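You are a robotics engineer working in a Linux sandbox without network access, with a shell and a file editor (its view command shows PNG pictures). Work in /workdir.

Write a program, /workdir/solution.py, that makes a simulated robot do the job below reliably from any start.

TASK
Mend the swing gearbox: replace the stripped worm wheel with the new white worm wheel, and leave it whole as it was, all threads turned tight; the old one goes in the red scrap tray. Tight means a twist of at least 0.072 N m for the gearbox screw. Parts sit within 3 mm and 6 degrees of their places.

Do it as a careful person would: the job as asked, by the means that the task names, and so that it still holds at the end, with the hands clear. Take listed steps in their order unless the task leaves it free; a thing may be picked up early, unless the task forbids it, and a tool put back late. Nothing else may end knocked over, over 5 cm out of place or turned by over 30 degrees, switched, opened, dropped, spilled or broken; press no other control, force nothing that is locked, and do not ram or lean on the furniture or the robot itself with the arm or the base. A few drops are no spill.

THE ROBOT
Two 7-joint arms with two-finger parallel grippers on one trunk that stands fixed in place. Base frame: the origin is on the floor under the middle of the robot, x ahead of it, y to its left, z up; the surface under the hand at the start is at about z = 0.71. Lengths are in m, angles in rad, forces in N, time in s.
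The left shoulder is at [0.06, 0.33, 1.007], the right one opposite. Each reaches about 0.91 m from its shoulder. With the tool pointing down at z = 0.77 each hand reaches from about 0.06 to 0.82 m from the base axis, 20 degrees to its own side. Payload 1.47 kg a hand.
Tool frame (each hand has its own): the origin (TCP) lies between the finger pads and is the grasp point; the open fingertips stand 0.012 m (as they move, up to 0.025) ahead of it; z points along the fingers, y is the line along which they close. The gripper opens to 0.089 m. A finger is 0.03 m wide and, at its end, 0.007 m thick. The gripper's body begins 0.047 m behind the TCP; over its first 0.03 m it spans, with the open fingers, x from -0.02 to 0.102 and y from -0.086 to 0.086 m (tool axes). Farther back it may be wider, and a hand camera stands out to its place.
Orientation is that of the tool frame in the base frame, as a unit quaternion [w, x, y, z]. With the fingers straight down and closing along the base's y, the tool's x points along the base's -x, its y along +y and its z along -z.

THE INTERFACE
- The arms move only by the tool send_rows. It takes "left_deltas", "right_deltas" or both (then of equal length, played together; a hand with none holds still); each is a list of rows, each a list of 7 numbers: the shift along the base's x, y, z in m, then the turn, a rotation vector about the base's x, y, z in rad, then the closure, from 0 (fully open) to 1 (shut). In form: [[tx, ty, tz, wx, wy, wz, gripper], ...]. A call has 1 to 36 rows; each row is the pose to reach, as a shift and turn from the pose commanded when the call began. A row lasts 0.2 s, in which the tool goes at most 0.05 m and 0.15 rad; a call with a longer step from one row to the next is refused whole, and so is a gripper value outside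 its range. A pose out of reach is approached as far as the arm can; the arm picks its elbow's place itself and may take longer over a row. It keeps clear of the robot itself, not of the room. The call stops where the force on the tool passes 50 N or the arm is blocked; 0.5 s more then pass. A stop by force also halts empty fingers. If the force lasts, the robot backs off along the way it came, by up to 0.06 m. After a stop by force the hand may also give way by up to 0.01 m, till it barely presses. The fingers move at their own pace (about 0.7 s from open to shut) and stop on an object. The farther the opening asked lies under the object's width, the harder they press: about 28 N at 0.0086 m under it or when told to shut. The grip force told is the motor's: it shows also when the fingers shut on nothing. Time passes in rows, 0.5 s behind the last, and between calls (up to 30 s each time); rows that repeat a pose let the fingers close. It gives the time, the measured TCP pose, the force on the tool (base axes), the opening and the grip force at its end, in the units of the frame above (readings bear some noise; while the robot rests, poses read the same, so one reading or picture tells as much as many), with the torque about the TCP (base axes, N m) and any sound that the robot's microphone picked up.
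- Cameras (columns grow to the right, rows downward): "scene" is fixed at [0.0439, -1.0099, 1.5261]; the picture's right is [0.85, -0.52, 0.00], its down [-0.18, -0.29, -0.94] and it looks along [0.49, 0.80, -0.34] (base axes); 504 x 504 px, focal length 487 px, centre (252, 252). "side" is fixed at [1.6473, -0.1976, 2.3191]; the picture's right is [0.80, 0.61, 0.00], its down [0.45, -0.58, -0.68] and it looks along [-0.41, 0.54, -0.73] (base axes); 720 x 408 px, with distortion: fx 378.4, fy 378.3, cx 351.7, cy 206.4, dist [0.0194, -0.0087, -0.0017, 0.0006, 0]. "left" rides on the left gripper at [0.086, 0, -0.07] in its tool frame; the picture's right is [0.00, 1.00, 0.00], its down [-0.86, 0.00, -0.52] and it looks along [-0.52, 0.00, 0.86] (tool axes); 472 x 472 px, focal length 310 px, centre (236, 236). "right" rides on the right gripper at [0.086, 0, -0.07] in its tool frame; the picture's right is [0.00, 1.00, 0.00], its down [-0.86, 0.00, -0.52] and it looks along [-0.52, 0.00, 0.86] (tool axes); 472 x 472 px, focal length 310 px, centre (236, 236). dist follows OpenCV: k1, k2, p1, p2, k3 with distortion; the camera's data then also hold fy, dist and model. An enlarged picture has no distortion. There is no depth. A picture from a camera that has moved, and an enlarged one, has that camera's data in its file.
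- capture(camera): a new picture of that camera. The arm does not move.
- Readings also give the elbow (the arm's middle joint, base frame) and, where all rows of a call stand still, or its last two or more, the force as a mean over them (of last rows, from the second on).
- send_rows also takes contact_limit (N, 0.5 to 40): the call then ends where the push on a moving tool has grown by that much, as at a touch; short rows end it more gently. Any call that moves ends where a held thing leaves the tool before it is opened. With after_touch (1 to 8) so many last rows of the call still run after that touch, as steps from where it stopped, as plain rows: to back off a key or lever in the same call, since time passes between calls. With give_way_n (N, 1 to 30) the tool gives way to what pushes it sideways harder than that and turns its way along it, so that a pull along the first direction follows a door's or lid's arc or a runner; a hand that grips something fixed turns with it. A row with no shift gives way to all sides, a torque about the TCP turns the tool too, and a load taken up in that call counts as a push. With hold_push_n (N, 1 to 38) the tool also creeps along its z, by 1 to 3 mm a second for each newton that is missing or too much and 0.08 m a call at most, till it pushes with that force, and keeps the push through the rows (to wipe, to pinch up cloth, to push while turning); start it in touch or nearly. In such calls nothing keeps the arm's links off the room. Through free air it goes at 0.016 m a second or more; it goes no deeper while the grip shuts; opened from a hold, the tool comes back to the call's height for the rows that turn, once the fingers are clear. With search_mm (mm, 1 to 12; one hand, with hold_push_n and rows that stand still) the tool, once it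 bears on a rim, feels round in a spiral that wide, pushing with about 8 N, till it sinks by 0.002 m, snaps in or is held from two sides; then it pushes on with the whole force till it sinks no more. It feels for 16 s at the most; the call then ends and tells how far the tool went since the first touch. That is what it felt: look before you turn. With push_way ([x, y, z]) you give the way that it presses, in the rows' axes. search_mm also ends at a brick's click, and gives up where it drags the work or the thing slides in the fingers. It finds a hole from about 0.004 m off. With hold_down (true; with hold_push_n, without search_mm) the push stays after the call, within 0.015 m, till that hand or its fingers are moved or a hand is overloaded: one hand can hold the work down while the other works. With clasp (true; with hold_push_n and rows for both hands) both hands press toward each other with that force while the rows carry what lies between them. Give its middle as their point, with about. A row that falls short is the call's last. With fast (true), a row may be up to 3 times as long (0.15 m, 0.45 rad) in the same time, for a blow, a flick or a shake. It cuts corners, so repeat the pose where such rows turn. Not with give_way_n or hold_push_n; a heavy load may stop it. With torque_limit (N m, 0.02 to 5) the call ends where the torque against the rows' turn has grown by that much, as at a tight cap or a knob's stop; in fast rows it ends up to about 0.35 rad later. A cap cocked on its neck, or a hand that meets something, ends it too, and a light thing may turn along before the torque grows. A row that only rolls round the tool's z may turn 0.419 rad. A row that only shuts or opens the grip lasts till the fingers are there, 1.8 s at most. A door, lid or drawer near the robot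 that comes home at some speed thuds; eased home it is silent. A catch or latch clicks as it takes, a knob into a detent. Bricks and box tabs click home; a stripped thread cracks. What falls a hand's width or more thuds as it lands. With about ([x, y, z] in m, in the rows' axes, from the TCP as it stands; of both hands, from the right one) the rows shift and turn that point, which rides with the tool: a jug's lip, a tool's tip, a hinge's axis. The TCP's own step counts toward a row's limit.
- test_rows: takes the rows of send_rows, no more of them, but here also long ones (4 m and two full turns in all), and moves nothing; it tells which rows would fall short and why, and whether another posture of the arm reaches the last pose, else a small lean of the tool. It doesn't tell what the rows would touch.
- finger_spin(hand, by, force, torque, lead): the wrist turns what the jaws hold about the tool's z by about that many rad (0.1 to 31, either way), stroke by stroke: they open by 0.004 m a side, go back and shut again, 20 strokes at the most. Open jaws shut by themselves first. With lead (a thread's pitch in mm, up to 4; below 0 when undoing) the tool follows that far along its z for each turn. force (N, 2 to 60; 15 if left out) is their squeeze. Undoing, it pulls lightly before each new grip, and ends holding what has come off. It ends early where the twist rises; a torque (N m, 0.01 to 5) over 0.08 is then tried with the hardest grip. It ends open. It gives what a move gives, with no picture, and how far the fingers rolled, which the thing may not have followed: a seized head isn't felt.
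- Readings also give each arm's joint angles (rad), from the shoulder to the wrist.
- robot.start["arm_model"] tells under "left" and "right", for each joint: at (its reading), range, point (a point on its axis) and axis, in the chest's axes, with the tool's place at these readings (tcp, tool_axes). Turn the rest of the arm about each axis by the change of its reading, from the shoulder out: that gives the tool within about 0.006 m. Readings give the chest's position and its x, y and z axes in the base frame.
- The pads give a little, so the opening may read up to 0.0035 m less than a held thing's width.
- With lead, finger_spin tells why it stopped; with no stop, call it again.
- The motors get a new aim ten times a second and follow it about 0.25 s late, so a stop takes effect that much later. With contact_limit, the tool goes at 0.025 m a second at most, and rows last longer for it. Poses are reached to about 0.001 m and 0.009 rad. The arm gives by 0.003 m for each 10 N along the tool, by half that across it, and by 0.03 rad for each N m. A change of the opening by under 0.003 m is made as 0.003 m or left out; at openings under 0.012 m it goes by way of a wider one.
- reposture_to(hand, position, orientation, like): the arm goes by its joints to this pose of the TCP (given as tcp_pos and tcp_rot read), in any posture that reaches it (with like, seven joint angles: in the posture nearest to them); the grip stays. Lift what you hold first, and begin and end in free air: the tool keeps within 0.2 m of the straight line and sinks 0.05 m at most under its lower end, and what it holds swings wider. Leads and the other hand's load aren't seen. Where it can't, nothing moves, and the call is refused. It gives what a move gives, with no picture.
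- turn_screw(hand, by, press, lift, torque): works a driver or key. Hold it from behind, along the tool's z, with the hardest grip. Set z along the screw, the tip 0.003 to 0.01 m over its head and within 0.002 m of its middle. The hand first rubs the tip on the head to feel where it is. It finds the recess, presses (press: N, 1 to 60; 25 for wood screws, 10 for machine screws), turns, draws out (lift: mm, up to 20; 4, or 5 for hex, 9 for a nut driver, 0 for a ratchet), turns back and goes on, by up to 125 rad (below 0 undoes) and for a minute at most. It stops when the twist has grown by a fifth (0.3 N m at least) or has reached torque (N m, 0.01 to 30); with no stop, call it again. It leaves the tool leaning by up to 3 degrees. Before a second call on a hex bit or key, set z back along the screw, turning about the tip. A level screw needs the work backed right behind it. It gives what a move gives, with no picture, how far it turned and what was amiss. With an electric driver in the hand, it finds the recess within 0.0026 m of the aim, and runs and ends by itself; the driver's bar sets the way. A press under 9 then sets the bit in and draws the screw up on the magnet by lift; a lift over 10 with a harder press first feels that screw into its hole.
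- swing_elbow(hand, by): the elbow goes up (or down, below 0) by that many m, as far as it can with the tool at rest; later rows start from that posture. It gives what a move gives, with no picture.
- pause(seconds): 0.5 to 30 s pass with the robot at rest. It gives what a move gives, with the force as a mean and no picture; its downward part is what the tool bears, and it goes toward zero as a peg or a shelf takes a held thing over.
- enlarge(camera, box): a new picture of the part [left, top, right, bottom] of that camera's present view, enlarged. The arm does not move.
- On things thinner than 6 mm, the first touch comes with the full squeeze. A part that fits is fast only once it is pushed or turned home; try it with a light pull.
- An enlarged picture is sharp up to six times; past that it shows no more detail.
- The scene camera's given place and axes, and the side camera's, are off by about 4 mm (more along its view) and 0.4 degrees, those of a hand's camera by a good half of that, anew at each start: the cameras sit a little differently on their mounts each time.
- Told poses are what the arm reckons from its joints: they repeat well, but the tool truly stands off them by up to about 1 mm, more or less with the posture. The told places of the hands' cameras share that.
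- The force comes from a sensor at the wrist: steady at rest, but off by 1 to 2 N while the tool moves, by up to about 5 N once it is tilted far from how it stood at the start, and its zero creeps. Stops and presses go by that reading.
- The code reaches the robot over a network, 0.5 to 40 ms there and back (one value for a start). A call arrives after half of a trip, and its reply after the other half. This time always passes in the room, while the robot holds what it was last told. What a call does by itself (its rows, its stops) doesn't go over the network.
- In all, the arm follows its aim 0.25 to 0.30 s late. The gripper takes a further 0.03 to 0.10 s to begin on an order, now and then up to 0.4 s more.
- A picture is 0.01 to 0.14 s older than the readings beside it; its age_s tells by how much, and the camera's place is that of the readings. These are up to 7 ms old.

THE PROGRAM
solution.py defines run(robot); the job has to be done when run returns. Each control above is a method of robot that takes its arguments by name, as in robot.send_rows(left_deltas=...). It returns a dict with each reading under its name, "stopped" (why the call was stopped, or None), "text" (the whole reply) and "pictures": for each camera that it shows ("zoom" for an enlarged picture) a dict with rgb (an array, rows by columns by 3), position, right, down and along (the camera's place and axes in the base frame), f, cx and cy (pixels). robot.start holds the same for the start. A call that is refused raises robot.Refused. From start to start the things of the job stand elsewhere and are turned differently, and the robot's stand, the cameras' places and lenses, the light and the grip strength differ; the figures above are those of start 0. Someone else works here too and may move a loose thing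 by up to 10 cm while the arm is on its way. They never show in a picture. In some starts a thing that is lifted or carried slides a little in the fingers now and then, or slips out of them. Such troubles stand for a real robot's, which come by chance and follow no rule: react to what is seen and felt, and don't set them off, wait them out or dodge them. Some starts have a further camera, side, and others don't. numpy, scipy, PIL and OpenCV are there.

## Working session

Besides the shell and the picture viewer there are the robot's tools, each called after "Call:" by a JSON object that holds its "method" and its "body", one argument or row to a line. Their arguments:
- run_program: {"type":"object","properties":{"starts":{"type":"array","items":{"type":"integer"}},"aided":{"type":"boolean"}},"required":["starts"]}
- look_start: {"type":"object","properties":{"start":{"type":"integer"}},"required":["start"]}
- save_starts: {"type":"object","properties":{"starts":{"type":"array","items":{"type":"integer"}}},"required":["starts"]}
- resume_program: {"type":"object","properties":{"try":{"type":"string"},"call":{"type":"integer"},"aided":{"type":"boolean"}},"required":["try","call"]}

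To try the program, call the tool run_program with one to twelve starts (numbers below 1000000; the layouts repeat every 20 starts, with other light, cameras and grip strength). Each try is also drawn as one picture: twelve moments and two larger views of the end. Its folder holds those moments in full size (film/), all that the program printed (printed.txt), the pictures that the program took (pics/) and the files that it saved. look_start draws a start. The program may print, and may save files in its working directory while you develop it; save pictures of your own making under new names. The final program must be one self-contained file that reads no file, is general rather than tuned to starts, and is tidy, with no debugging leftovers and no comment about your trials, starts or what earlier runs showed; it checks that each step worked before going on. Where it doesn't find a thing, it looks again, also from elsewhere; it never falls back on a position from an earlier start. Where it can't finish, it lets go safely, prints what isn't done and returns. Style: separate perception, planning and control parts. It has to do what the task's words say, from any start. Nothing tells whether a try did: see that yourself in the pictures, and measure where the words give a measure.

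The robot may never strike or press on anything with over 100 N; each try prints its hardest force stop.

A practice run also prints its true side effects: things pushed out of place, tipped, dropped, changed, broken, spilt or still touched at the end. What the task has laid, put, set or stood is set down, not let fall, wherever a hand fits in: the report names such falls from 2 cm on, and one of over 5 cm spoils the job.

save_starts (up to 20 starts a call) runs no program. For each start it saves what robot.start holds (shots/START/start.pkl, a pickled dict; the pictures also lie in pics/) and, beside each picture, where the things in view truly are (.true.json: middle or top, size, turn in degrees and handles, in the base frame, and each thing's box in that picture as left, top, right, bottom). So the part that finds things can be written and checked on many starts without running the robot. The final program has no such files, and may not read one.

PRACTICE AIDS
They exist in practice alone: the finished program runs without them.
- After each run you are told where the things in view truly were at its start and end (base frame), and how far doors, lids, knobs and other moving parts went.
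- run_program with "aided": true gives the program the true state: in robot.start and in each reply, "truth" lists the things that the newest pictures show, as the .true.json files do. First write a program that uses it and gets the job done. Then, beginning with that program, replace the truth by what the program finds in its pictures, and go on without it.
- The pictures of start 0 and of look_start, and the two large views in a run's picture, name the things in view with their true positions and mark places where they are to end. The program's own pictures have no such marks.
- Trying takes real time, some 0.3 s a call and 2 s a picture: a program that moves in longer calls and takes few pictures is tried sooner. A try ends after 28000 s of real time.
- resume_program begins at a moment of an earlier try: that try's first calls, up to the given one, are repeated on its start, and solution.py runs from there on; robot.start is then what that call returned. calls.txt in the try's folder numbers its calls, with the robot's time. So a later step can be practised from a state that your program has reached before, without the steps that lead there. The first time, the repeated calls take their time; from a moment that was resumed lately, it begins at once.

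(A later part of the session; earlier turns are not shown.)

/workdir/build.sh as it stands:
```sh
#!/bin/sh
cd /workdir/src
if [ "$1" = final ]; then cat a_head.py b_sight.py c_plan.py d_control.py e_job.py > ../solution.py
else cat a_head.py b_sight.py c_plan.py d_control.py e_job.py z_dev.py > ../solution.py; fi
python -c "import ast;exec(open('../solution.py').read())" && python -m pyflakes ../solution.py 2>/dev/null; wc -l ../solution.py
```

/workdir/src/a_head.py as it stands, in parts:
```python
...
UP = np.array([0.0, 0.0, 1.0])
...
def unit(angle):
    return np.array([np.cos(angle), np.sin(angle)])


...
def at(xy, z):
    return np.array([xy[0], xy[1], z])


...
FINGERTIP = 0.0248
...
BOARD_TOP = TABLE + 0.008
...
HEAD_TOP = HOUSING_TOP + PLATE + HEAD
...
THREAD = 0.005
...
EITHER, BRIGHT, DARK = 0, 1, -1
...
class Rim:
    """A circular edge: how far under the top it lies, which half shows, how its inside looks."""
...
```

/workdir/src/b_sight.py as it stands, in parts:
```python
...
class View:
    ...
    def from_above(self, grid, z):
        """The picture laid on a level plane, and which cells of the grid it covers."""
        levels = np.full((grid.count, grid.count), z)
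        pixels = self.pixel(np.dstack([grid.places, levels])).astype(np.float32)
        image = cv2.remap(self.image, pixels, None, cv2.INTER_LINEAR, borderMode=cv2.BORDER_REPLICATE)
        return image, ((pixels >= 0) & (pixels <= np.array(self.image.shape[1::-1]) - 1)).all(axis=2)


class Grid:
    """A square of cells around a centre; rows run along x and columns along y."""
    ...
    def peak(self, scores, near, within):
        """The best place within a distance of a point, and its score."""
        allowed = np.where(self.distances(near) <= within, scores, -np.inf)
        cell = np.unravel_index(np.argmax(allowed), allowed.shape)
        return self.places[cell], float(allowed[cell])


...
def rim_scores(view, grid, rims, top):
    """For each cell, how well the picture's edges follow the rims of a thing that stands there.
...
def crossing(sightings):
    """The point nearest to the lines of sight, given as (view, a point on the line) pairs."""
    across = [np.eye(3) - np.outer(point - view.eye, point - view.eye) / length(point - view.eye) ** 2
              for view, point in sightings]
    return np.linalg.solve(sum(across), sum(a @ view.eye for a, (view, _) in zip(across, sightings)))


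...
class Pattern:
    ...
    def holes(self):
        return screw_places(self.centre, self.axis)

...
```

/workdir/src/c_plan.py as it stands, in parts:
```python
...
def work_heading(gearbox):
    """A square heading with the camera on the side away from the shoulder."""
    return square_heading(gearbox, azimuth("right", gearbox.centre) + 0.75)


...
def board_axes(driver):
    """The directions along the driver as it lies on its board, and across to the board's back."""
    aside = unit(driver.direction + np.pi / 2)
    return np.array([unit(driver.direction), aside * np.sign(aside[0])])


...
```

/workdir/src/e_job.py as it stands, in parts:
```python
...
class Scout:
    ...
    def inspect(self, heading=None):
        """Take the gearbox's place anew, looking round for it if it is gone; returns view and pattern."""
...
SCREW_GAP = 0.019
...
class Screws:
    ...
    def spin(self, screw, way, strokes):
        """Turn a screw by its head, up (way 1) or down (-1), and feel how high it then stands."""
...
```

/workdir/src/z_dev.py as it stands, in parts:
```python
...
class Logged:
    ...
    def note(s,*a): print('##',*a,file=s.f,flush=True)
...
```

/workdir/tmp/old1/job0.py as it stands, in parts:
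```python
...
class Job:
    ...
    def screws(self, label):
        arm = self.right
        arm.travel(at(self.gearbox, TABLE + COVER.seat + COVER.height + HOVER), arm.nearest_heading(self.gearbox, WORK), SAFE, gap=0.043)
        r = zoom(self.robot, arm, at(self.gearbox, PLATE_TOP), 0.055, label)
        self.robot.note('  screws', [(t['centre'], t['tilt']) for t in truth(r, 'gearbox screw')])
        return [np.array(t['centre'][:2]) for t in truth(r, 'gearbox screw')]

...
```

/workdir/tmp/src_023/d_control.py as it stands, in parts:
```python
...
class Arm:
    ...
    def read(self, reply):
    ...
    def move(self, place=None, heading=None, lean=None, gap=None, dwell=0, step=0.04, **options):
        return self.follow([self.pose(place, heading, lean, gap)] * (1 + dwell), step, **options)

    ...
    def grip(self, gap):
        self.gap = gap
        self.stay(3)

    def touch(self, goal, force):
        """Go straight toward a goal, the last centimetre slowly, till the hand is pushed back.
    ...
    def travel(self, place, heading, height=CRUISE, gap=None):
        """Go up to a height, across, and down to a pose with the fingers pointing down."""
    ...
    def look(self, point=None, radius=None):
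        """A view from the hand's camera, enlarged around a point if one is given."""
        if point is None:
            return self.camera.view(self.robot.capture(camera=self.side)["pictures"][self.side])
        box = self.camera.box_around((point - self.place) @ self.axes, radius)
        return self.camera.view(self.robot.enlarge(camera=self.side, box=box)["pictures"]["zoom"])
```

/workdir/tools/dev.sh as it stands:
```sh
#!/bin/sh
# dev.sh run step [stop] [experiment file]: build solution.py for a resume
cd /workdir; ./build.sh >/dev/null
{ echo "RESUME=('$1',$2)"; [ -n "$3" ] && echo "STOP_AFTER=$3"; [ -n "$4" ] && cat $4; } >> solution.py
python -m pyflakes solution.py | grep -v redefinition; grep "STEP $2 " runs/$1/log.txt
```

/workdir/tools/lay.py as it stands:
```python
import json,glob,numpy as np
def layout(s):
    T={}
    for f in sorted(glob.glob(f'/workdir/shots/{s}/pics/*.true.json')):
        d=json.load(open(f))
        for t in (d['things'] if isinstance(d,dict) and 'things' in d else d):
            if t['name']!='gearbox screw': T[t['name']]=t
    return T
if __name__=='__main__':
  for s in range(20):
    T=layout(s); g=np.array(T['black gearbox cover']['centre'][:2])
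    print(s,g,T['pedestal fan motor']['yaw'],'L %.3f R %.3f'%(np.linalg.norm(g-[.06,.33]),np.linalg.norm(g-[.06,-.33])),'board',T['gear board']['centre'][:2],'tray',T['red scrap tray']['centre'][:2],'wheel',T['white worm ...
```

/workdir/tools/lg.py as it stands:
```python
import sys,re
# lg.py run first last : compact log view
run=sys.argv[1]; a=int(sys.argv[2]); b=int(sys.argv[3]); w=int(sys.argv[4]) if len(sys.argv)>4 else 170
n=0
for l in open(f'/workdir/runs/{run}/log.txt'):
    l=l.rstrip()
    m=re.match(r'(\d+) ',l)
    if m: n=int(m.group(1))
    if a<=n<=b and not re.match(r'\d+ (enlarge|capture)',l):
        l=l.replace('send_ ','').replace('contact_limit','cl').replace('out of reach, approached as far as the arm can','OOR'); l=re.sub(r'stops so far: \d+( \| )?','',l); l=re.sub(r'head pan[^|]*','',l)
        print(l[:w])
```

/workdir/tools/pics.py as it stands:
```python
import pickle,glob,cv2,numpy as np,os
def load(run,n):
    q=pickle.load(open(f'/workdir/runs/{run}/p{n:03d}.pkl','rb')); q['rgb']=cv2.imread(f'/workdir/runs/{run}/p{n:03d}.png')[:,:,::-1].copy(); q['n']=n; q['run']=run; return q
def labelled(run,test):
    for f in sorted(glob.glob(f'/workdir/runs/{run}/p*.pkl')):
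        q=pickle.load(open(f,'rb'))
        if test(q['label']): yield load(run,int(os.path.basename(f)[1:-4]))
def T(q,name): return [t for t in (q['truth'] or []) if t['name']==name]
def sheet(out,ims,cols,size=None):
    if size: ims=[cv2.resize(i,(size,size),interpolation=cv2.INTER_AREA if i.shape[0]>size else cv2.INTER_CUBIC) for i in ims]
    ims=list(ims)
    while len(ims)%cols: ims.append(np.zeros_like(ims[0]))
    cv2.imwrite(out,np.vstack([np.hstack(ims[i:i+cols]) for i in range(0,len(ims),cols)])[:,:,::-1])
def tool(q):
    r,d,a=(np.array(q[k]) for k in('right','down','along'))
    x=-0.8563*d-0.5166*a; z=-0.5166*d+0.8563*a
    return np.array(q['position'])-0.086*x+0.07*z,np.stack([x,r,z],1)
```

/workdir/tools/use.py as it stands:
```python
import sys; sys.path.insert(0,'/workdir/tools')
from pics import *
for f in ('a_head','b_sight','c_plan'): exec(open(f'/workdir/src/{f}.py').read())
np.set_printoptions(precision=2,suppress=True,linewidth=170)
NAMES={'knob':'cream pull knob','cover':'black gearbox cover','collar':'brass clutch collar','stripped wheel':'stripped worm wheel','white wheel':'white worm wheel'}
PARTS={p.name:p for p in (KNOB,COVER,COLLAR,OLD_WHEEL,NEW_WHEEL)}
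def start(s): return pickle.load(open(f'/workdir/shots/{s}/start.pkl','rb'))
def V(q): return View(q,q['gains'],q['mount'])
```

```bash
cd /workdir && python - <<'E'
import sys; sys.path.insert(0,'tools')
from pics import *
ims=[load('025_start132',55),load('025_start132',58),load('025_start126',308),load('025_start126',311),load('025_start120',242),load('025_start120',249),load('025_start133',230-1),load('025_start137',230)]
sheet('tmp/a.png',[q['rgb'] for q in ims],4,450)
E
grep -h -B3 "stopped in row . (right hand): touch" runs/025_start1{23,25,20,33}/log.txt | grep -A1 "spin>touch" | grep "o 0.01" | awk '{print $7,$8,$(NF-3)}' | tr '\n' ';'
```

```text
0.8008 h-1.736 8;0.8014 h-1.876 8;0.8017 h-1.912 8;0.8018 h2.757 8;0.8017 h2.624 8;0.8018 h2.592 8;0.801 h-1.565 8;0.8013 h-1.644 8;0.8009 h-1.712 8;0.8019 h2.933 8;0.8013 h2.850 8;0.8012 h2.782 8;0.8017 h-1.779 8;0.8017 h-1.900 8;0.8017 h-1.941 8;0.8017 h-1.482 8;0.8019 h-1.592 8;0.8014 h-1.636 8;
```

View /workdir/tmp/a.png

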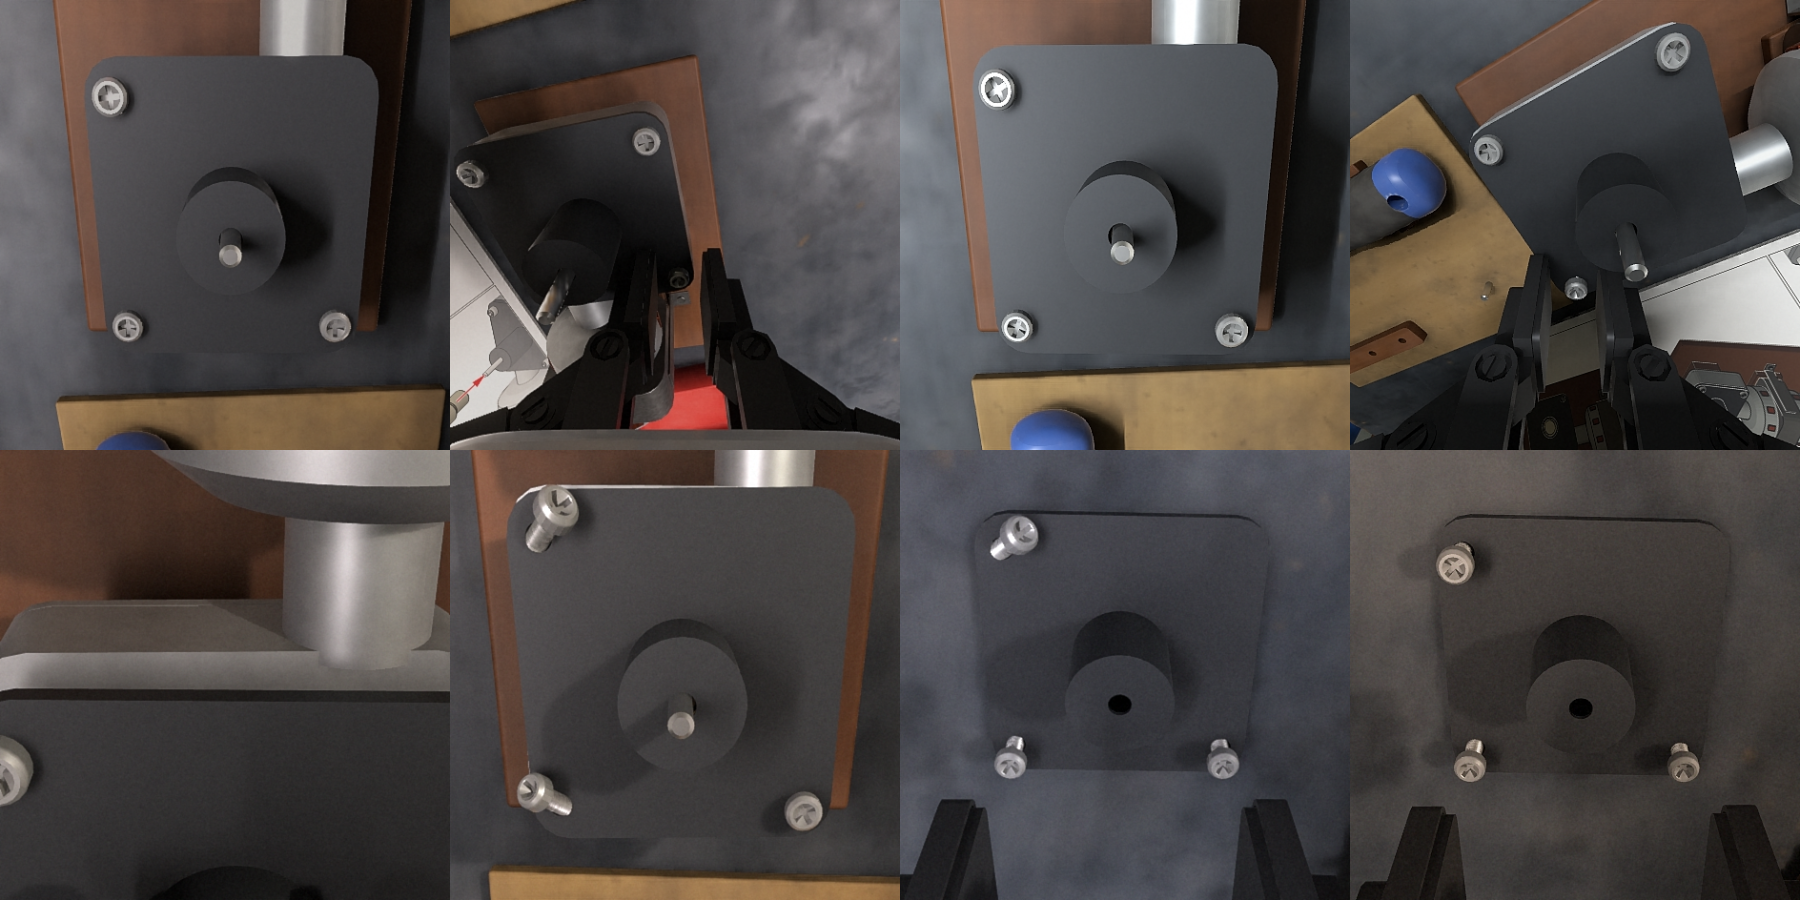

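```bash
cd /workdir && grep -A1 "spin>touch" runs/025_start132/log.txt | grep "o 0.01" | cut -c1-140; for s in 126 138; do echo == $s; a=$(grep "STEP 9 " runs/025_start$s/log.txt | awk '{print $NF}'); python tools/lg.py 025_start$s $((a+14)) 311 150 | grep  "truth\|touch\|edge" | grep -v "^>>" | cut -c1-150; done; python - <<'E'
import sys; sys.path.insert(0,'tools')
from pics import *
for s in (126,138):
  for q in labelled(f'025_start{s}',lambda l:'sight_gearbox' in l):
    if q['n']>240 and q['n']<316: print(s,q['n'],[(t['centre'],t['tilt'],t['yaw'],t['foot_top_z']) for t in T(q,'black gearbox cover')])
E
```

```text
57 91 send_ r 0.5796 -0.0737 0.8043 h-1.791 F -0.1 0.0 0.5 Tz -0.01 o 0.0191 J 1.3 0.8 1.74 n=8 contact_limit=3 stopped in row 7 (right hand
71 114 send_ r 0.5806 -0.0737 0.8043 h-1.789 F 0.3 -0.5 0.5 Tz 0.0 o 0.0191 J 0.7 0.2 2.12 n=8 contact_limit=3 stopped in row 6 (right hand)
85 135 send_ r 0.5807 -0.0736 0.8043 h-1.786 F 0.0 -0.3 0.5 Tz 0.0 o 0.0191 J 0.7 0.2 2.13 n=8 contact_limit=3 stopped in row 7 (right hand)
99 157 send_ r 0.581 -0.074 0.8043 h-1.792 F -0.5 -1.0 0.2 Tz 0.01 o 0.0191 J 0.7 0.2 2.13 n=8 contact_limit=3 stopped in row 7 (right hand)
== 126
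## truth black gearbox cover [0.501, -0.108, 0.8] -93.0 0
## find_edge 1.525085556651962
## find_edge 1.5450855566519621
244 526 r 0.5014 -0.1083 0.812 h1.559 F -0.5 -0.8 1.7 Tz -0.01 o 0.0268 J 0.6 0.1 -1.14 n=8 cl=6 stopped in row 8 (right hand): touch
## truth black gearbox cover [0.501, -0.108, 0.788] -93.0 0
## truth screws [0.469, -0.139, 0.779] 34 [0.471, -0.077, 0.778] 0 [0.532, -0.139, 0.778] 0
## truth black gearbox cover [0.5, -0.108, 0.801] -93.0 1
## find_edge 1.523085556651962
## find_edge 1.5390855566519621
258 542 r 0.5 -0.1076 0.8144 h1.559 F -4.9 -1.7 1.2 Tz -0.02 o 0.0268 J 0.6 0.0 -1.12 n=8 cl=6 stopped in row 7 (right hand): touch
260 544 r 0.5 -0.1076 0.8142 h1.559 F -2.4 -1.1 0.8 Tz -0.01 o 0.0268 J 0.6 0.0 -1.12 n=5 cl=6 stopped in row 4 (right hand): touch
262 547 r 0.4998 -0.1082 0.8135 h1.559 F -1.3 -0.2 1.0 Tz -0.01 o 0.0268 J 0.6 0.0 -1.13 n=5 cl=6 stopped in row 4 (right hand): touch
## truth black gearbox cover [0.5, -0.108, 0.789] -92.0 1
## truth screws [0.467, -0.137, 0.778] 0 [0.469, -0.077, 0.778] 0 [0.529, -0.14, 0.778] 0
270 557 r 0.4699 -0.078 0.8024 h2.800 F -0.5 -0.9 1.2 Tz -0.01 o 0.0188 J 0.5 -0.0 -2.23 n=8 cl=3 stopped in row 8 (right hand): touch
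283 610 r 0.4699 -0.0779 0.8049 h-1.700 F -0.3 -0.4 0.8 Tz -0.02 o 0.0 J 1.2 0.3 2.03 n=8 cl=2 stopped in row 8 (right hand): touch
## truth screws [0.467, -0.138, 0.778] 0 [0.469, -0.078, 0.773] 0 [0.529, -0.14, 0.778] 0
290 625 r 0.4675 -0.1377 0.8022 h2.686 F -0.8 -0.8 1.5 Tz -0.03 o 0.0188 J 0.3 -0.1 -2.2 n=8 cl=3 stopped in row 8 (right hand): touch
303 679 r 0.4673 -0.1375 0.8049 h-1.819 F -0.3 -0.5 1.2 Tz -0.01 o 0.0 J 0.8 0.1 2.18 n=8 cl=2 stopped in row 8 (right hand): touch
## truth screws [0.467, -0.138, 0.773] 0 [0.469, -0.078, 0.773] 0 [0.529, -0.14, 0.778] 0
310 694 r 0.5282 -0.1409 0.8043 h2.636 F -0.5 -0.8 1.8 Tz -0.02 o 0.0188 J 0.3 -0.1 -2.2 n=8 cl=3 stopped in row 7 (right hand): touch
== 138
256 554 r 0.349 -0.0409 0.8345 h0.778 F 0.2 -0.4 -0.5 Tz -0.01 o 0.0267 J 0.7 0.0 0.01 n=8 cl=6 stopped in row 4 (right hand): touch
258 557 r 0.3492 -0.0411 0.8297 h0.778 F 0.0 -0.3 -0.4 Tz -0.02 o 0.0267 J 0.7 -0.0 0.01 n=8 cl=6 stopped in row 7 (right hand): touch
## truth black gearbox cover [0.35, -0.041, 0.802] -135.0 0
## truth screws [0.305, -0.04, 0.786] 0 [0.349, -0.084, 0.786] 0 [0.349, 0.002, 0.786] 0
## find_edge 0.7769999260970616
## truth screws [0.305, -0.04, 0.786] 1 [0.349, -0.084, 0.786] 1 [0.349, 0.002, 0.785] 1
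## find_edge 0.7749999260970616
## truth screws [0.305, -0.041, 0.786] 1 [0.348, 0.002, 0.785] 1 [0.35, -0.084, 0.786] 1
## find_edge 0.7829999260970616
266 563 r 0.3491 -0.0412 0.8126 h0.786 F 0.0 -0.3 -0.4 Tz -0.01 o 0.0267 J 0.7 -0.0 0.01 n=8 cl=6 stopped in row 8 (right hand): touch
## truth black gearbox cover [0.35, -0.041, 0.79] -135.0 1
## truth screws [0.306, -0.041, 0.778] 0 [0.349, 0.002, 0.778] 0 [0.35, -0.084, 0.778] 0
274 574 r 0.3494 0.0019 0.803 h3.104 F -0.1 -0.6 0.6 Tz -0.01 o 0.0189 J 1.0 0.0 -2.28 n=8 cl=3 stopped in row 7 (right hand): touch
287 626 r 0.349 0.0022 0.8051 h-0.497 F -0.3 0.1 0.5 Tz -0.01 o 0.0 J 1.3 0.2 1.23 n=8 cl=2 stopped in row 8 (right hand): touch
## truth screws [0.306, -0.04, 0.778] 0 [0.349, 0.002, 0.773] 0 [0.35, -0.084, 0.778] 0
294 641 r 0.3068 -0.0402 0.8025 h3.116 F -0.4 -0.2 0.8 Tz -0.03 o 0.0189 J 0.6 -0.0 -2.24 n=8 cl=3 stopped in row 7 (right hand): touch
307 694 r 0.3067 -0.0401 0.8052 h-1.387 F -0.2 0.0 0.7 Tz -0.01 o 0.0 J 0.5 -0.0 2.27 n=8 cl=2 stopped in row 8 (right hand): touch
126 248 [([0.501, -0.108, 0.788], 0, -93.0, [0.773, 0.804])]
126 266 [([0.5, -0.108, 0.789], 1, -92.0, [0.773, 0.806])]
126 268 [([0.5, -0.108, 0.789], 1, -92.0, [0.773, 0.806])]
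126 288 [([0.5, -0.108, 0.79], 2, -92.0, [0.773, 0.807])]
126 308 [([0.499, -0.109, 0.79], 2, -92.0, [0.773, 0.807])]
138 251 [([0.316, -0.073, 0.892], 0, -135.0, [0.876, 0.908])]
138 270 [([0.35, -0.041, 0.79], 1, -135.0, [0.773, 0.806])]
138 272 [([0.35, -0.041, 0.79], 1, -135.0, [0.773, 0.806])]
138 292 [([0.35, -0.041, 0.79], 2, -135.0, [0.773, 0.807])]
138 312 [([0.35, -0.041, 0.79], 2, -135.0, [0.773, 0.807])]
```

```bash
cd /workdir && python - <<'E'
exec(open('tools/use.py').read())
from lay import layout
ims=[]
for s in (120,121,122,123,125,126,131,132,133,137,138,139):
    q=next(labelled(f'025_start{s}',lambda l:'search_part' in l)); v=V(q); b=layout(s%20)['gear board']['centre']
    g=Grid(np.array(b[:2]),0.13,0.0006); im,_=v.from_above(g,BOARD_TOP+0.004)
    ims.append(np.uint8((im[::-1,::-1]*330).clip(0,255)))
sheet('tmp/a.png',ims,4)
print({t['name'] for q in labelled('025_start123',lambda l:True) for t in q['truth'] or []})
E
grep -h -m3 "nest" runs/025_start12[03]/log.txt; grep -o '"name": "[^"]*nest[^}]*' -h shots/0/pics/*.true.json | head
```

```text
{'gear scrap', 'cream pull knob', 'stripped worm wheel', 'white worm wheel', 'copper wire', 'gear board', 'gearbox leaflet', 'wire spool', 'brass clutch collar', 'red side cutters', 'pedestal fan motor', 'gearbox screw', 'blue screwdriver', 'red scrap tray', 'black gearbox cover', 'work cloth'}
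```

View /workdir/tmp/a.png

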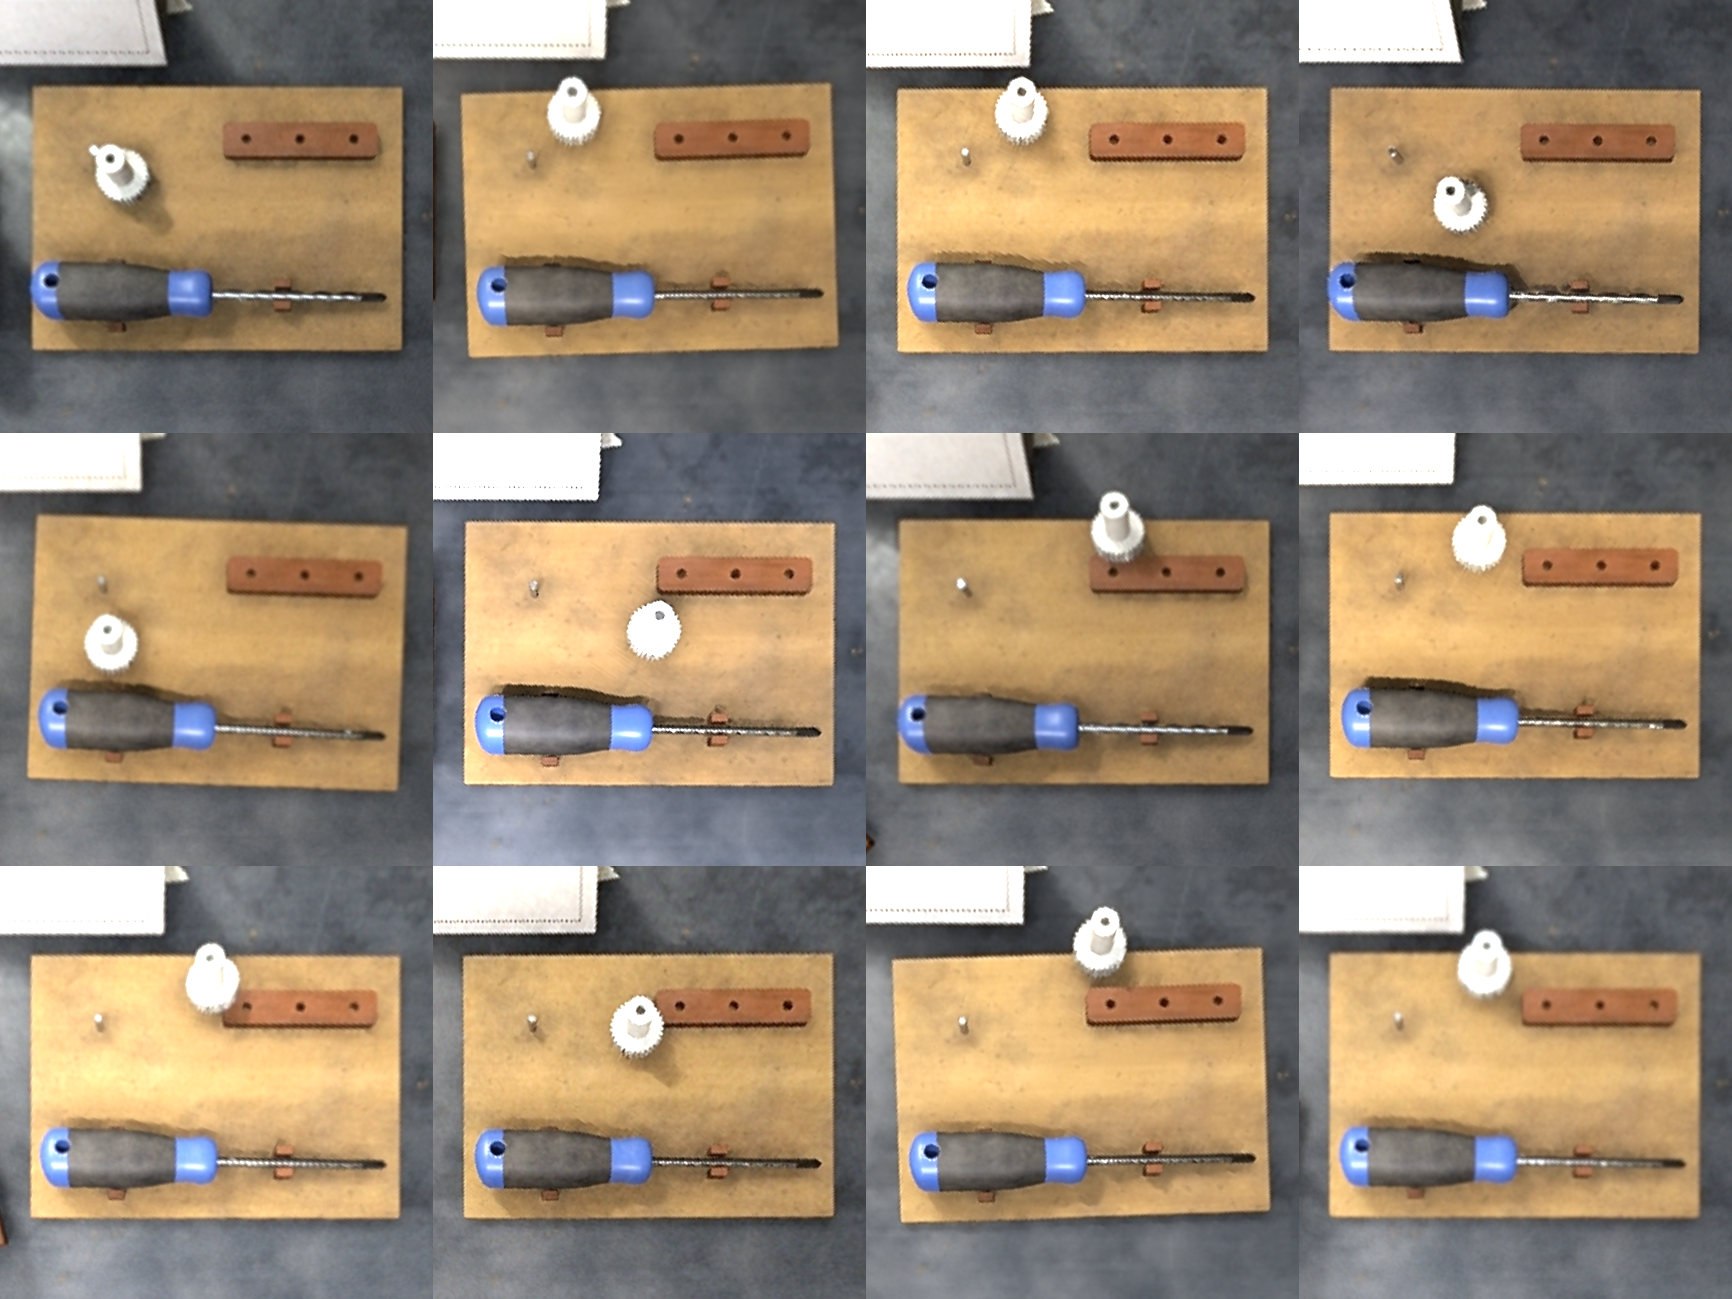

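```bash
cd /workdir && cat > tmp/x1.py <<'E'
def experiment(job,robot):
    arm,scout=job.right,job.scout
    rack=at(scout.driver.butt+[0.155,0.095]@board_axes(scout.driver),BOARD_TOP+0.008)
    for h in (np.pi/2+0.3,-np.pi/2+0.3):
        arm.travel(at(rack[:2]-0.03*unit(h),rack[2]+0.1),h); arm.look(rack,0.055)
    job.screws.spin(1,1,11)
    xy=scout.inspect()[1].holes[1]
    h=work_heading(scout.gearbox)
    head=at(xy,HEAD_TOP+THREAD)
    arm.travel(head+(FINGERTIP+0.01)*UP,h,gap=SCREW_GAP)
    grasp=head+(FINGERTIP-0.006)*UP
    arm.touch(grasp,3); arm.grip(0); arm.look(head,0.015)
    arm.touch(grasp+0.02*UP,5); arm.look(head+0.02*UP,0.015)
    for off in ([0,0],[0.5,0],[1,0],[1.5,0],[-0.5,0],[-1,0],[-1.5,0],[0,0.5],[0,1],[0,1.5],[0,-0.5],[0,-1],[0,-1.5],[0,0]):
        off=np.array(off)/1000
        arm.move(grasp+at(off,0.008),dwell=1)
        arm.touch(grasp+at(off,-0.003),2)
        robot.note('probe',off*1000,(arm.place-grasp)*1000,arm.force,arm.opening); arm.look(head,0.015)
        arm.move(at(arm.aim,grasp[2]+0.008),steady=True)
    return True
E
tools/dev.sh 025_start120 2 2 tmp/x1.py 2>/dev/null
```

```text
## STEP 2 after call 51
```

Call:
{"method": "resume_program", "body": {
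  "try": "025_start120",
  "call": 51,
  "aided": true
}}

```text
start 120: the program ran to its end; ended at 243 s after 91 calls; force stops 0; side effects: gear screw2 is still touched; picture: runs/026_start120/film.png
truly, at the start (base frame, m): pedestal fan motor middle [0.497, -0.101, 0.766], turned -88.0 degrees; white worm wheel middle [0.536, -0.286, 0.736], turned 135.0 degrees; black gearbox cover middle [0.498, -0.151, 0.788], turned -88.0 degrees; gearbox screw middle [0.466, -0.122, 0.773], turned -88.0 degrees; gearbox screw middle [0.468, -0.182, 0.773], turned -88.0 degrees; gearbox screw middle [0.53, -0.18, 0.773], turned -88.0 degrees; cream pull knob middle [0.498, -0.151, 0.823], turned -88.0 degrees; gear scrap top [0.509, 0.087, 0.714], turned -80.0 degrees; blue screwdriver middle [0.467, -0.34, 0.733], turned -90.0 degrees; gear board middle [0.515, -0.34, 0.721], turned -90.0 degrees; red scrap tray middle [0.509, 0.087, 0.722], turned -80.0 degrees; gearbox leaflet middle [0.706, -0.098, 0.844], turned -90.0 degrees; copper wire middle [0.63, 0.333, 0.718]
truly, at the end (base frame, m): pedestal fan motor middle [0.495, -0.101, 0.766], turned -89.0 degrees; white worm wheel middle [0.536, -0.286, 0.736], turned 135.0 degrees; black gearbox cover middle [0.496, -0.151, 0.788], turned -89.0 degrees; gearbox screw middle [0.465, -0.122, 0.773], turned -89.0 degrees; gearbox screw middle [0.467, -0.182, 0.786], turned -127.0 degrees; gearbox screw middle [0.528, -0.18, 0.773], turned -89.0 degrees; cream pull knob middle [0.379, -0.276, 0.723], turned -87.0 degrees; gear scrap top [0.509, 0.087, 0.714], turned -80.0 degrees; blue screwdriver middle [0.467, -0.34, 0.733], turned -90.0 degrees; gear board middle [0.515, -0.34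, 0.721], turned -90.0 degrees; gearbox leaflet middle [0.706, -0.098, 0.844], turned -90.0 degrees; red scrap tray middle [0.509, 0.087, 0.722], turned -80.0 degrees; wire spool middle [0.35, 0.794, 0.785], turned -90.0 degrees; copper wire middle [0.63, 0.333, 0.718]
calls 142 cpu 3
```

```bash
cd /workdir && python tools/lg.py 026_start120 78 142 140 | grep -v "^>>" | grep "probe\|truth\|^8[0-6]"; python - <<'E'
exec(open('tools/use.py').read())
qs=[q for q in labelled('026_start120',lambda l:True)]
print([q['n'] for q in qs])
sheet('tmp/a.png',[q['rgb'] for q in qs[:2]+qs[4:7]+[qs[9],qs[12],qs[15]]],4,400)
E
```

```text
## truth screws [0.466, -0.122, 0.773] 0 [0.468, -0.182, 0.778] 0 [0.53, -0.18, 0.773] 0
81 189 r 0.468 -0.1812 0.8199 h1.593 F 0.3 0.0 0.0 Tz 0.0 o 0.0189 J 0.3 -0.0 -1.24 n=5
82 192 r 0.4676 -0.1822 0.804 h1.593 F 0.2 0.0 0.0 Tz 0.0 o 0.0189 J 0.3 -0.0 -1.24 n=8 cl=3
83 193 r 0.4677 -0.1822 0.8041 h1.593 F 0.3 0.0 0.1 Tz 0.0 o 0.0087 J 0.3 -0.0 -1.24 n=3
## truth screws [0.466, -0.122, 0.773] 0 [0.467, -0.182, 0.778] 0 [0.53, -0.18, 0.773] 0
85 195 r 0.468 -0.182 0.8238 h1.593 F 0.4 -0.1 -0.4 Tz -0.01 o 0.0087 J 0.3 -0.0 -1.24 n=8 cl=5
## truth screws [0.466, -0.122, 0.773] 0 [0.468, -0.182, 0.798] 0 [0.53, -0.18, 0.773] 0
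## probe [0. 0.] [-0.774  -0.2971 -0.2   ] [-0.1 -0.2 -0.2] 0.0087
## truth screws [0.466, -0.122, 0.773] 0 [0.467, -0.182, 0.778] 0 [0.529, -0.18, 0.773] 0
## probe [0.5 0. ] [1.226  0.0029 6.2   ] [ 0.2 -0.2  0.1] 0.0087
## truth screws [0.465, -0.121, 0.773] 0 [0.469, -0.182, 0.784] 1 [0.528, -0.18, 0.773] 0
## probe [1. 0.] [1.426  0.2029 6.1   ] [ 0.2 -0.2  0. ] 0.0087
## truth screws [0.465, -0.121, 0.773] 0 [0.469, -0.181, 0.784] 1 [0.528, -0.18, 0.773] 0
## probe [1.5 0. ] [ 1.426  -0.2971  6.1   ] [ 0.3 -0.1  0.1] 0.0087
## truth screws [0.465, -0.121, 0.773] 0 [0.469, -0.182, 0.784] 1 [0.528, -0.18, 0.773] 0
## probe [-0.5  0. ] [-0.274   0.2029  6.2   ] [ 0.2 -0.2  0.1] 0.0087
## truth screws [0.465, -0.121, 0.773] 0 [0.468, -0.181, 0.784] 1 [0.528, -0.18, 0.773] 0
## probe [-1.  0.] [-1.474  -0.3971 -0.4   ] [-0.8 -0.4  0.5] 0.0087
## truth screws [0.465, -0.122, 0.773] 0 [0.466, -0.182, 0.778] 0 [0.528, -0.18, 0.773] 0
## probe [-1.5  0. ] [-2.274  -0.1971 -0.5   ] [-0.2  0.5 -3.8] 0.0087
## truth screws [0.465, -0.122, 0.773] 0 [0.466, -0.181, 0.778] 0 [0.528, -0.18, 0.773] 0
## probe [0.  0.5] [0.626  1.5029 5.4   ] [ 0.3 -0.3  0.1] 0.0087
## truth screws [0.465, -0.122, 0.773] 0 [0.469, -0.18, 0.784] 0 [0.528, -0.18, 0.773] 0
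## probe [0. 1.] [0.526  1.6029 5.6   ] [ 0.1 -0.2  0.3] 0.0087
## truth screws [0.465, -0.122, 0.773] 0 [0.468, -0.18, 0.784] 0 [0.528, -0.18, 0.773] 0
## probe [0.  1.5] [0.726  1.5029 5.3   ] [ 0.1 -0.2  0.2] 0.0087
## truth screws [0.465, -0.122, 0.773] 0 [0.469, -0.18, 0.784] 0 [0.528, -0.18, 0.773] 0
## probe [ 0.  -0.5] [ 0.326  -0.2971  5.6   ] [0.1 0.  0.3] 0.0087
## truth screws [0.465, -0.122, 0.773] 0 [0.468, -0.182, 0.784] 0 [0.528, -0.18, 0.773] 0
## probe [ 0. -1.] [ 0.526  -1.1971  5.4   ] [ 0.1 -0.2  0.4] 0.0087
## truth screws [0.465, -0.122, 0.773] 0 [0.468, -0.183, 0.784] 1 [0.528, -0.18, 0.773] 0
## probe [ 0.  -1.5] [ 0.426  -0.8971  5.3   ] [ 0.2 -0.3  0.4] 0.0087
## truth screws [0.465, -0.122, 0.773] 0 [0.468, -0.182, 0.784] 1 [0.528, -0.18, 0.773] 0
## probe [0. 0.] [ 0.426  -0.3971  5.5   ] [0.1 0.  0.2] 0.0087
[53, 55, 57, 80, 84, 86, 89, 93, 97, 101, 105, 109, 113, 117, 121, 125, 129, 133, 137, 141]
```

View /workdir/tmp/a.png

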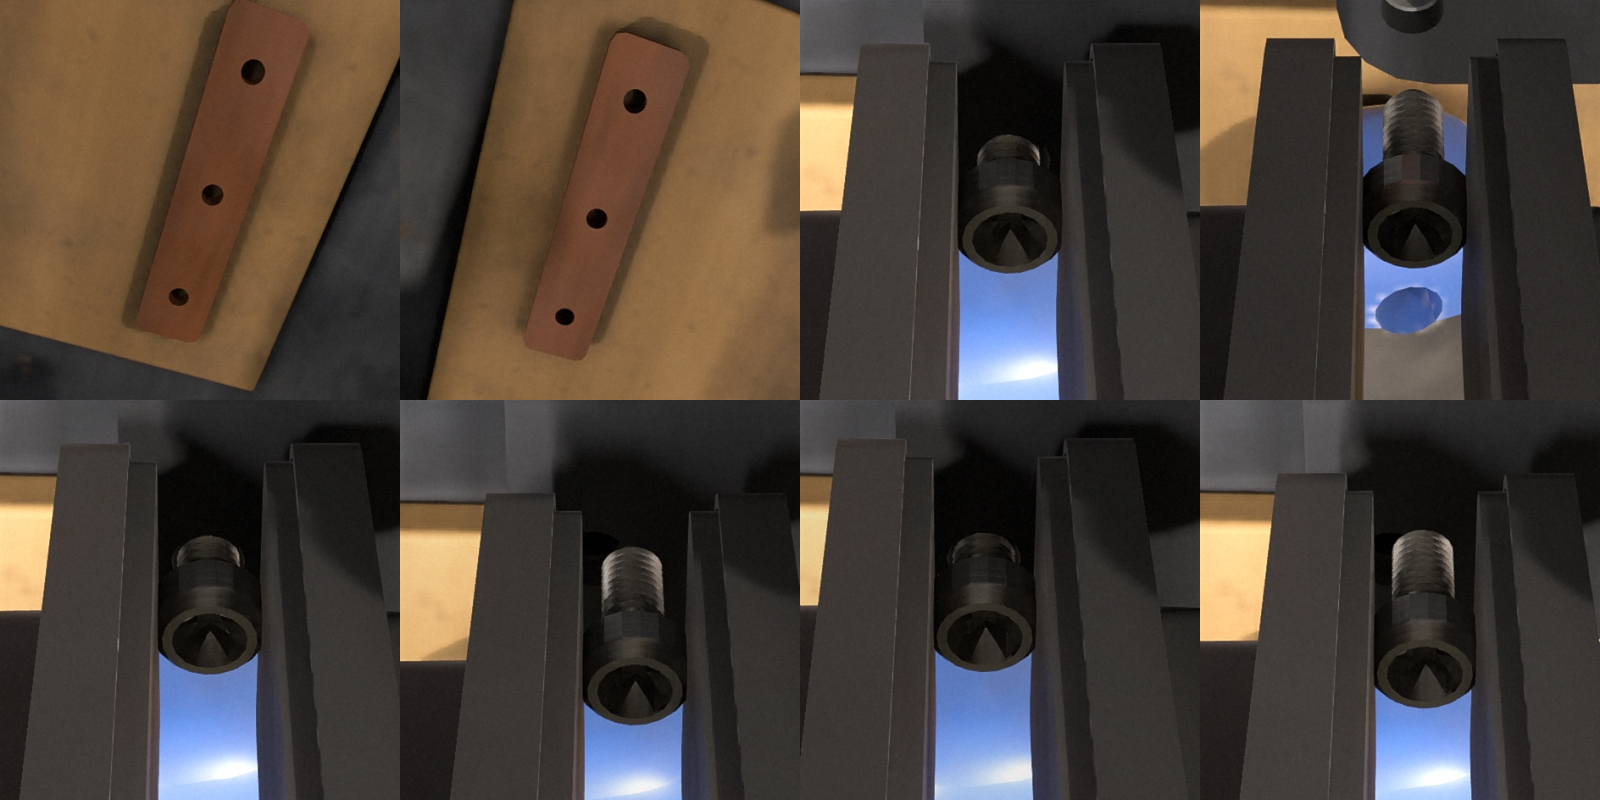

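```bash
cd /workdir && python tools/lg.py 025_start122 258 272 140 | grep -v "^>>" | cut -c1-140;  python tools/lg.py 025_start131 234 249 140 | grep -v "^>>"| cut -c1-140; python - <<'E'
exec(open('tools/use.py').read())
np.set_printoptions(precision=4)
vs=[V(load('026_start120',n)) for n in (53,55)]
for r in (0.0022,0.0025,0.0028,0.0031):
  out=[]
  for k in (-1,0,1):
    near=np.array([0.562,-0.39+0.033*k,0.726]); S=[]
    for v in vs:
        g=Grid(near,0.015,0.0002); xy,s=g.peak(rim_scores(v,g,(Rim(r,shade=DARK),),near[2]),near[:2],0.008); S.append((v,at(xy,near[2]))); 
    out.append((crossing(S),round(s,2)))
  print(r,out)
E
grep find_driver runs/025_start120/log.txt | head -2
```

```text
258 548 r 0.5268 -0.0427 0.812 h1.545 F -0.3 -0.9 -0.4 Tz 0.0 o 0.0268 J 0.6 0.0 -1.02 n=3
259 550 r 0.5265 -0.0408 0.8253 h1.548 F -2.4 -0.9 -0.6 Tz -0.01 o 0.0268 J 0.6 0.0 -1.01 n=7
260 550 r 0.5266 -0.0409 0.8249 h1.545 F -4.7 0.8 1.9 Tz 0.03 o 0.0268 J 0.6 0.0 -1.01 n=1 cl=6
## slide_down True
## truth black gearbox cover [0.526, -0.042, 0.795] -95.0 5
## truth screws [0.493, -0.067, 0.78] 24 [0.501, -0.012, 0.788] 68 [0.555, -0.074, 0.778] 0
## find_edge 1.4912369125783165
262 552 r 0.5264 -0.0413 0.8242 h1.591 F -4.2 1.1 -0.4 Tz -0.09 o 0.0268 J 0.6 0.1 -1.07 n=3
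## truth black gearbox cover [0.526, -0.043, 0.794] -91.0 2
## truth screws [0.491, -0.04, 0.786] 78 [0.496, -0.07, 0.783] 37 [0.556, -0.074, 0.778] 0
## find_edge 1.5672369125783165
264 553 r 0.5265 -0.0412 0.8239 h1.578 F -4.0 1.3 0.3 Tz -0.01 o 0.0268 J 0.6 0.1 -1.06 n=3
## truth screws [0.492, -0.039, 0.786] 78 [0.496, -0.07, 0.783] 37 [0.556, -0.074, 0.778] 0
## find_edge 1.5532369125783165
266 554 r 0.5265 -0.0413 0.8238 h1.571 F -3.4 1.7 -0.7 Tz -0.01 o 0.0268 J 0.6 0.1 -1.06 n=3
267 555 r 0.5266 -0.0411 0.8201 h1.568 F -4.1 -0.8 -0.2 Tz -0.01 o 0.0268 J 0.6 0.1 -1.05 n=8 cl=6 stopped in row 3 (right hand): touch
268 556 r 0.5265 -0.0412 0.82 h1.571 F -1.2 2.4 -0.6 Tz -0.01 o 0.0268 J 0.6 0.1 -1.05 n=1
269 557 r 0.5265 -0.0412 0.82 h1.568 F -1.8 0.9 -0.1 Tz -0.01 o 0.0268 J 0.6 0.1 -1.05 n=8 cl=6 stopped in row 4 (right hand): touch
270 566 r 0.5269 -0.0407 0.8179 h1.564 F -2.1 -1.3 -0.1 Tz -0.01 o 0.0268 J 0.6 0.0 -1.03 n=11 hold_push_n=10 search_mm=3 the right tool wen
271 567 r 0.5268 -0.0408 0.8179 h1.564 F -1.2 -1.1 -0.3 Tz -0.01 o 0.0268 J 0.6 0.0 -1.03 n=7 cl=6 stopped in row 4 (right hand): touch
272 584 r 0.5201 -0.0423 0.8165 h1.562 F -1.8 -1.5 9.1 Tz 0.04 o 0.0268 J 0.6 0.0 -1.03 n=11 hold_push_n=10 search_mm=3 the right tool went 
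## slide_down False
234 530 r 0.3459 0.0446 0.7775 h0.756 F 0.1 0.5 0.0 Tz 0.0 o 0.0428 J -1.4 0.5 -0.21 n=2
235 533 r 0.3453 0.0447 0.7491 h0.758 F 0.1 0.3 0.2 Tz 0.01 o 0.0428 J -1.5 0.6 -0.26 n=8 cl=4
236 534 r 0.3453 0.0448 0.7493 h0.758 F 0.0 0.3 0.2 Tz 0.01 o 0.0268 J -1.5 0.6 -0.26 n=3
237 535 r 0.3453 0.0447 0.7736 h0.756 F 0.2 0.3 -0.6 Tz 0.0 o 0.0268 J -1.5 0.5 -0.21 n=3
238 538 r 0.36 -0.1715 0.9151 h0.764 F 0.1 0.4 -0.4 Tz 0.0 o 0.0268 J -1.7 -0.6 0.19 n=11
## truth brass clutch collar [0.396, -0.139, 0.795] -136.0 0
## truth black gearbox cover [0.361, -0.171, 0.892] -136.0 0
## truth screws [0.317, -0.169, 0.876] 0 [0.359, -0.214, 0.876] 0 [0.361, -0.127, 0.876] 0
## find_pattern [ 0.3952 -0.1379] 0.7642 sc [2.18 2.11 1.75] off [0.2 0.1 0.1]
240 539 r 0.3951 -0.1382 0.8799 h0.771 F 0.1 0.4 -0.4 Tz 0.0 o 0.0268 J -1.4 -0.5 0.1 n=2
## truth black gearbox cover [0.396, -0.138, 0.857] -136.0 0
## truth screws [0.352, -0.136, 0.841] 0 [0.395, -0.181, 0.841] 0 [0.395, -0.094, 0.841] 0
## find_part [(([ 0.3953, -0.1377, 0.8721]), 1.6391732692718506)]
242 540 r 0.3958 -0.138 0.8656 h0.771 F 0.1 0.3 -0.1 Tz 0.01 o 0.0268 J -1.4 -0.4 0.09 n=1
243 542 r 0.3951 -0.138 0.8559 h0.771 F 0.4 0.3 -0.3 Tz 0.01 o 0.0268 J -1.4 -0.4 0.06 n=7 cl=6
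244 544 r 0.3954 -0.1385 0.8306 h0.771 F -0.2 0.2 0.5 Tz 0.0 o 0.0268 J -1.2 -0.3 0.0 n=8 cl=6 stopped in row 6 (right hand): touch
245 545 r 0.3954 -0.1384 0.8305 h0.771 F 0.0 0.3 0.0 Tz 0.0 o 0.0268 J -1.2 -0.3 0.0 n=1
246 546 r 0.3953 -0.1384 0.8305 h0.771 F 0.2 0.0 0.0 Tz 0.0 o 0.0268 J -1.2 -0.3 0.0 n=5 cl=6 stopped in row 3 (right hand): touch
247 555 r 0.3962 -0.1378 0.8021 h0.771 F 0.2 -0.2 0.2 Tz -0.01 o 0.0268 J -0.7 -0.3 0.01 n=11 hold_push_n=10 search_mm=3 the right tool went
248 556 r 0.3957 -0.138 0.8064 h0.773 F -0.8 -1.0 -1.1 Tz 0.0 o 0.0268 J -0.8 -0.3 -0.02 n=8 cl=6 stopped in row 2 (right hand): touch
## slide_down False
249 557 r 0.3957 -0.138 0.8065 h0.773 F -1.1 -0.4 -0.9 Tz 0.01 o 0.0268 J -0.8 -0.3 -0.02 n=1 cl=6 stopped in row 1 (right hand): touch
## slide_down False
0.0022 [(array([ 0.5599, -0.4217,  0.7242]), 1.0), (array([ 0.56  , -0.3894,  0.7249]), 0.91), (array([ 0.5595, -0.3581,  0.7251]), 0.9)]
0.0025 [(array([ 0.56  , -0.4218,  0.7258]), 1.17), (array([ 0.5604, -0.3901,  0.724 ]), 1.2), (array([ 0.5606, -0.358 ,  0.7246]), 1.25)]
0.0028 [(array([ 0.5601, -0.4221,  0.7251]), 2.15), (array([ 0.5602, -0.3902,  0.7249]), 2.07), (array([ 0.5603, -0.3581,  0.7248]), 2.08)]
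0.0031 [(array([ 0.5601, -0.422 ,  0.7248]), 1.29), (array([ 0.5602, -0.3901,  0.7252]), 1.21), (array([ 0.5602, -0.3583,  0.7252]), 1.17)]
## find_driver Driver(butt=([ 0.467 , -0.2372]), direction=-1.5899271443380663)
```

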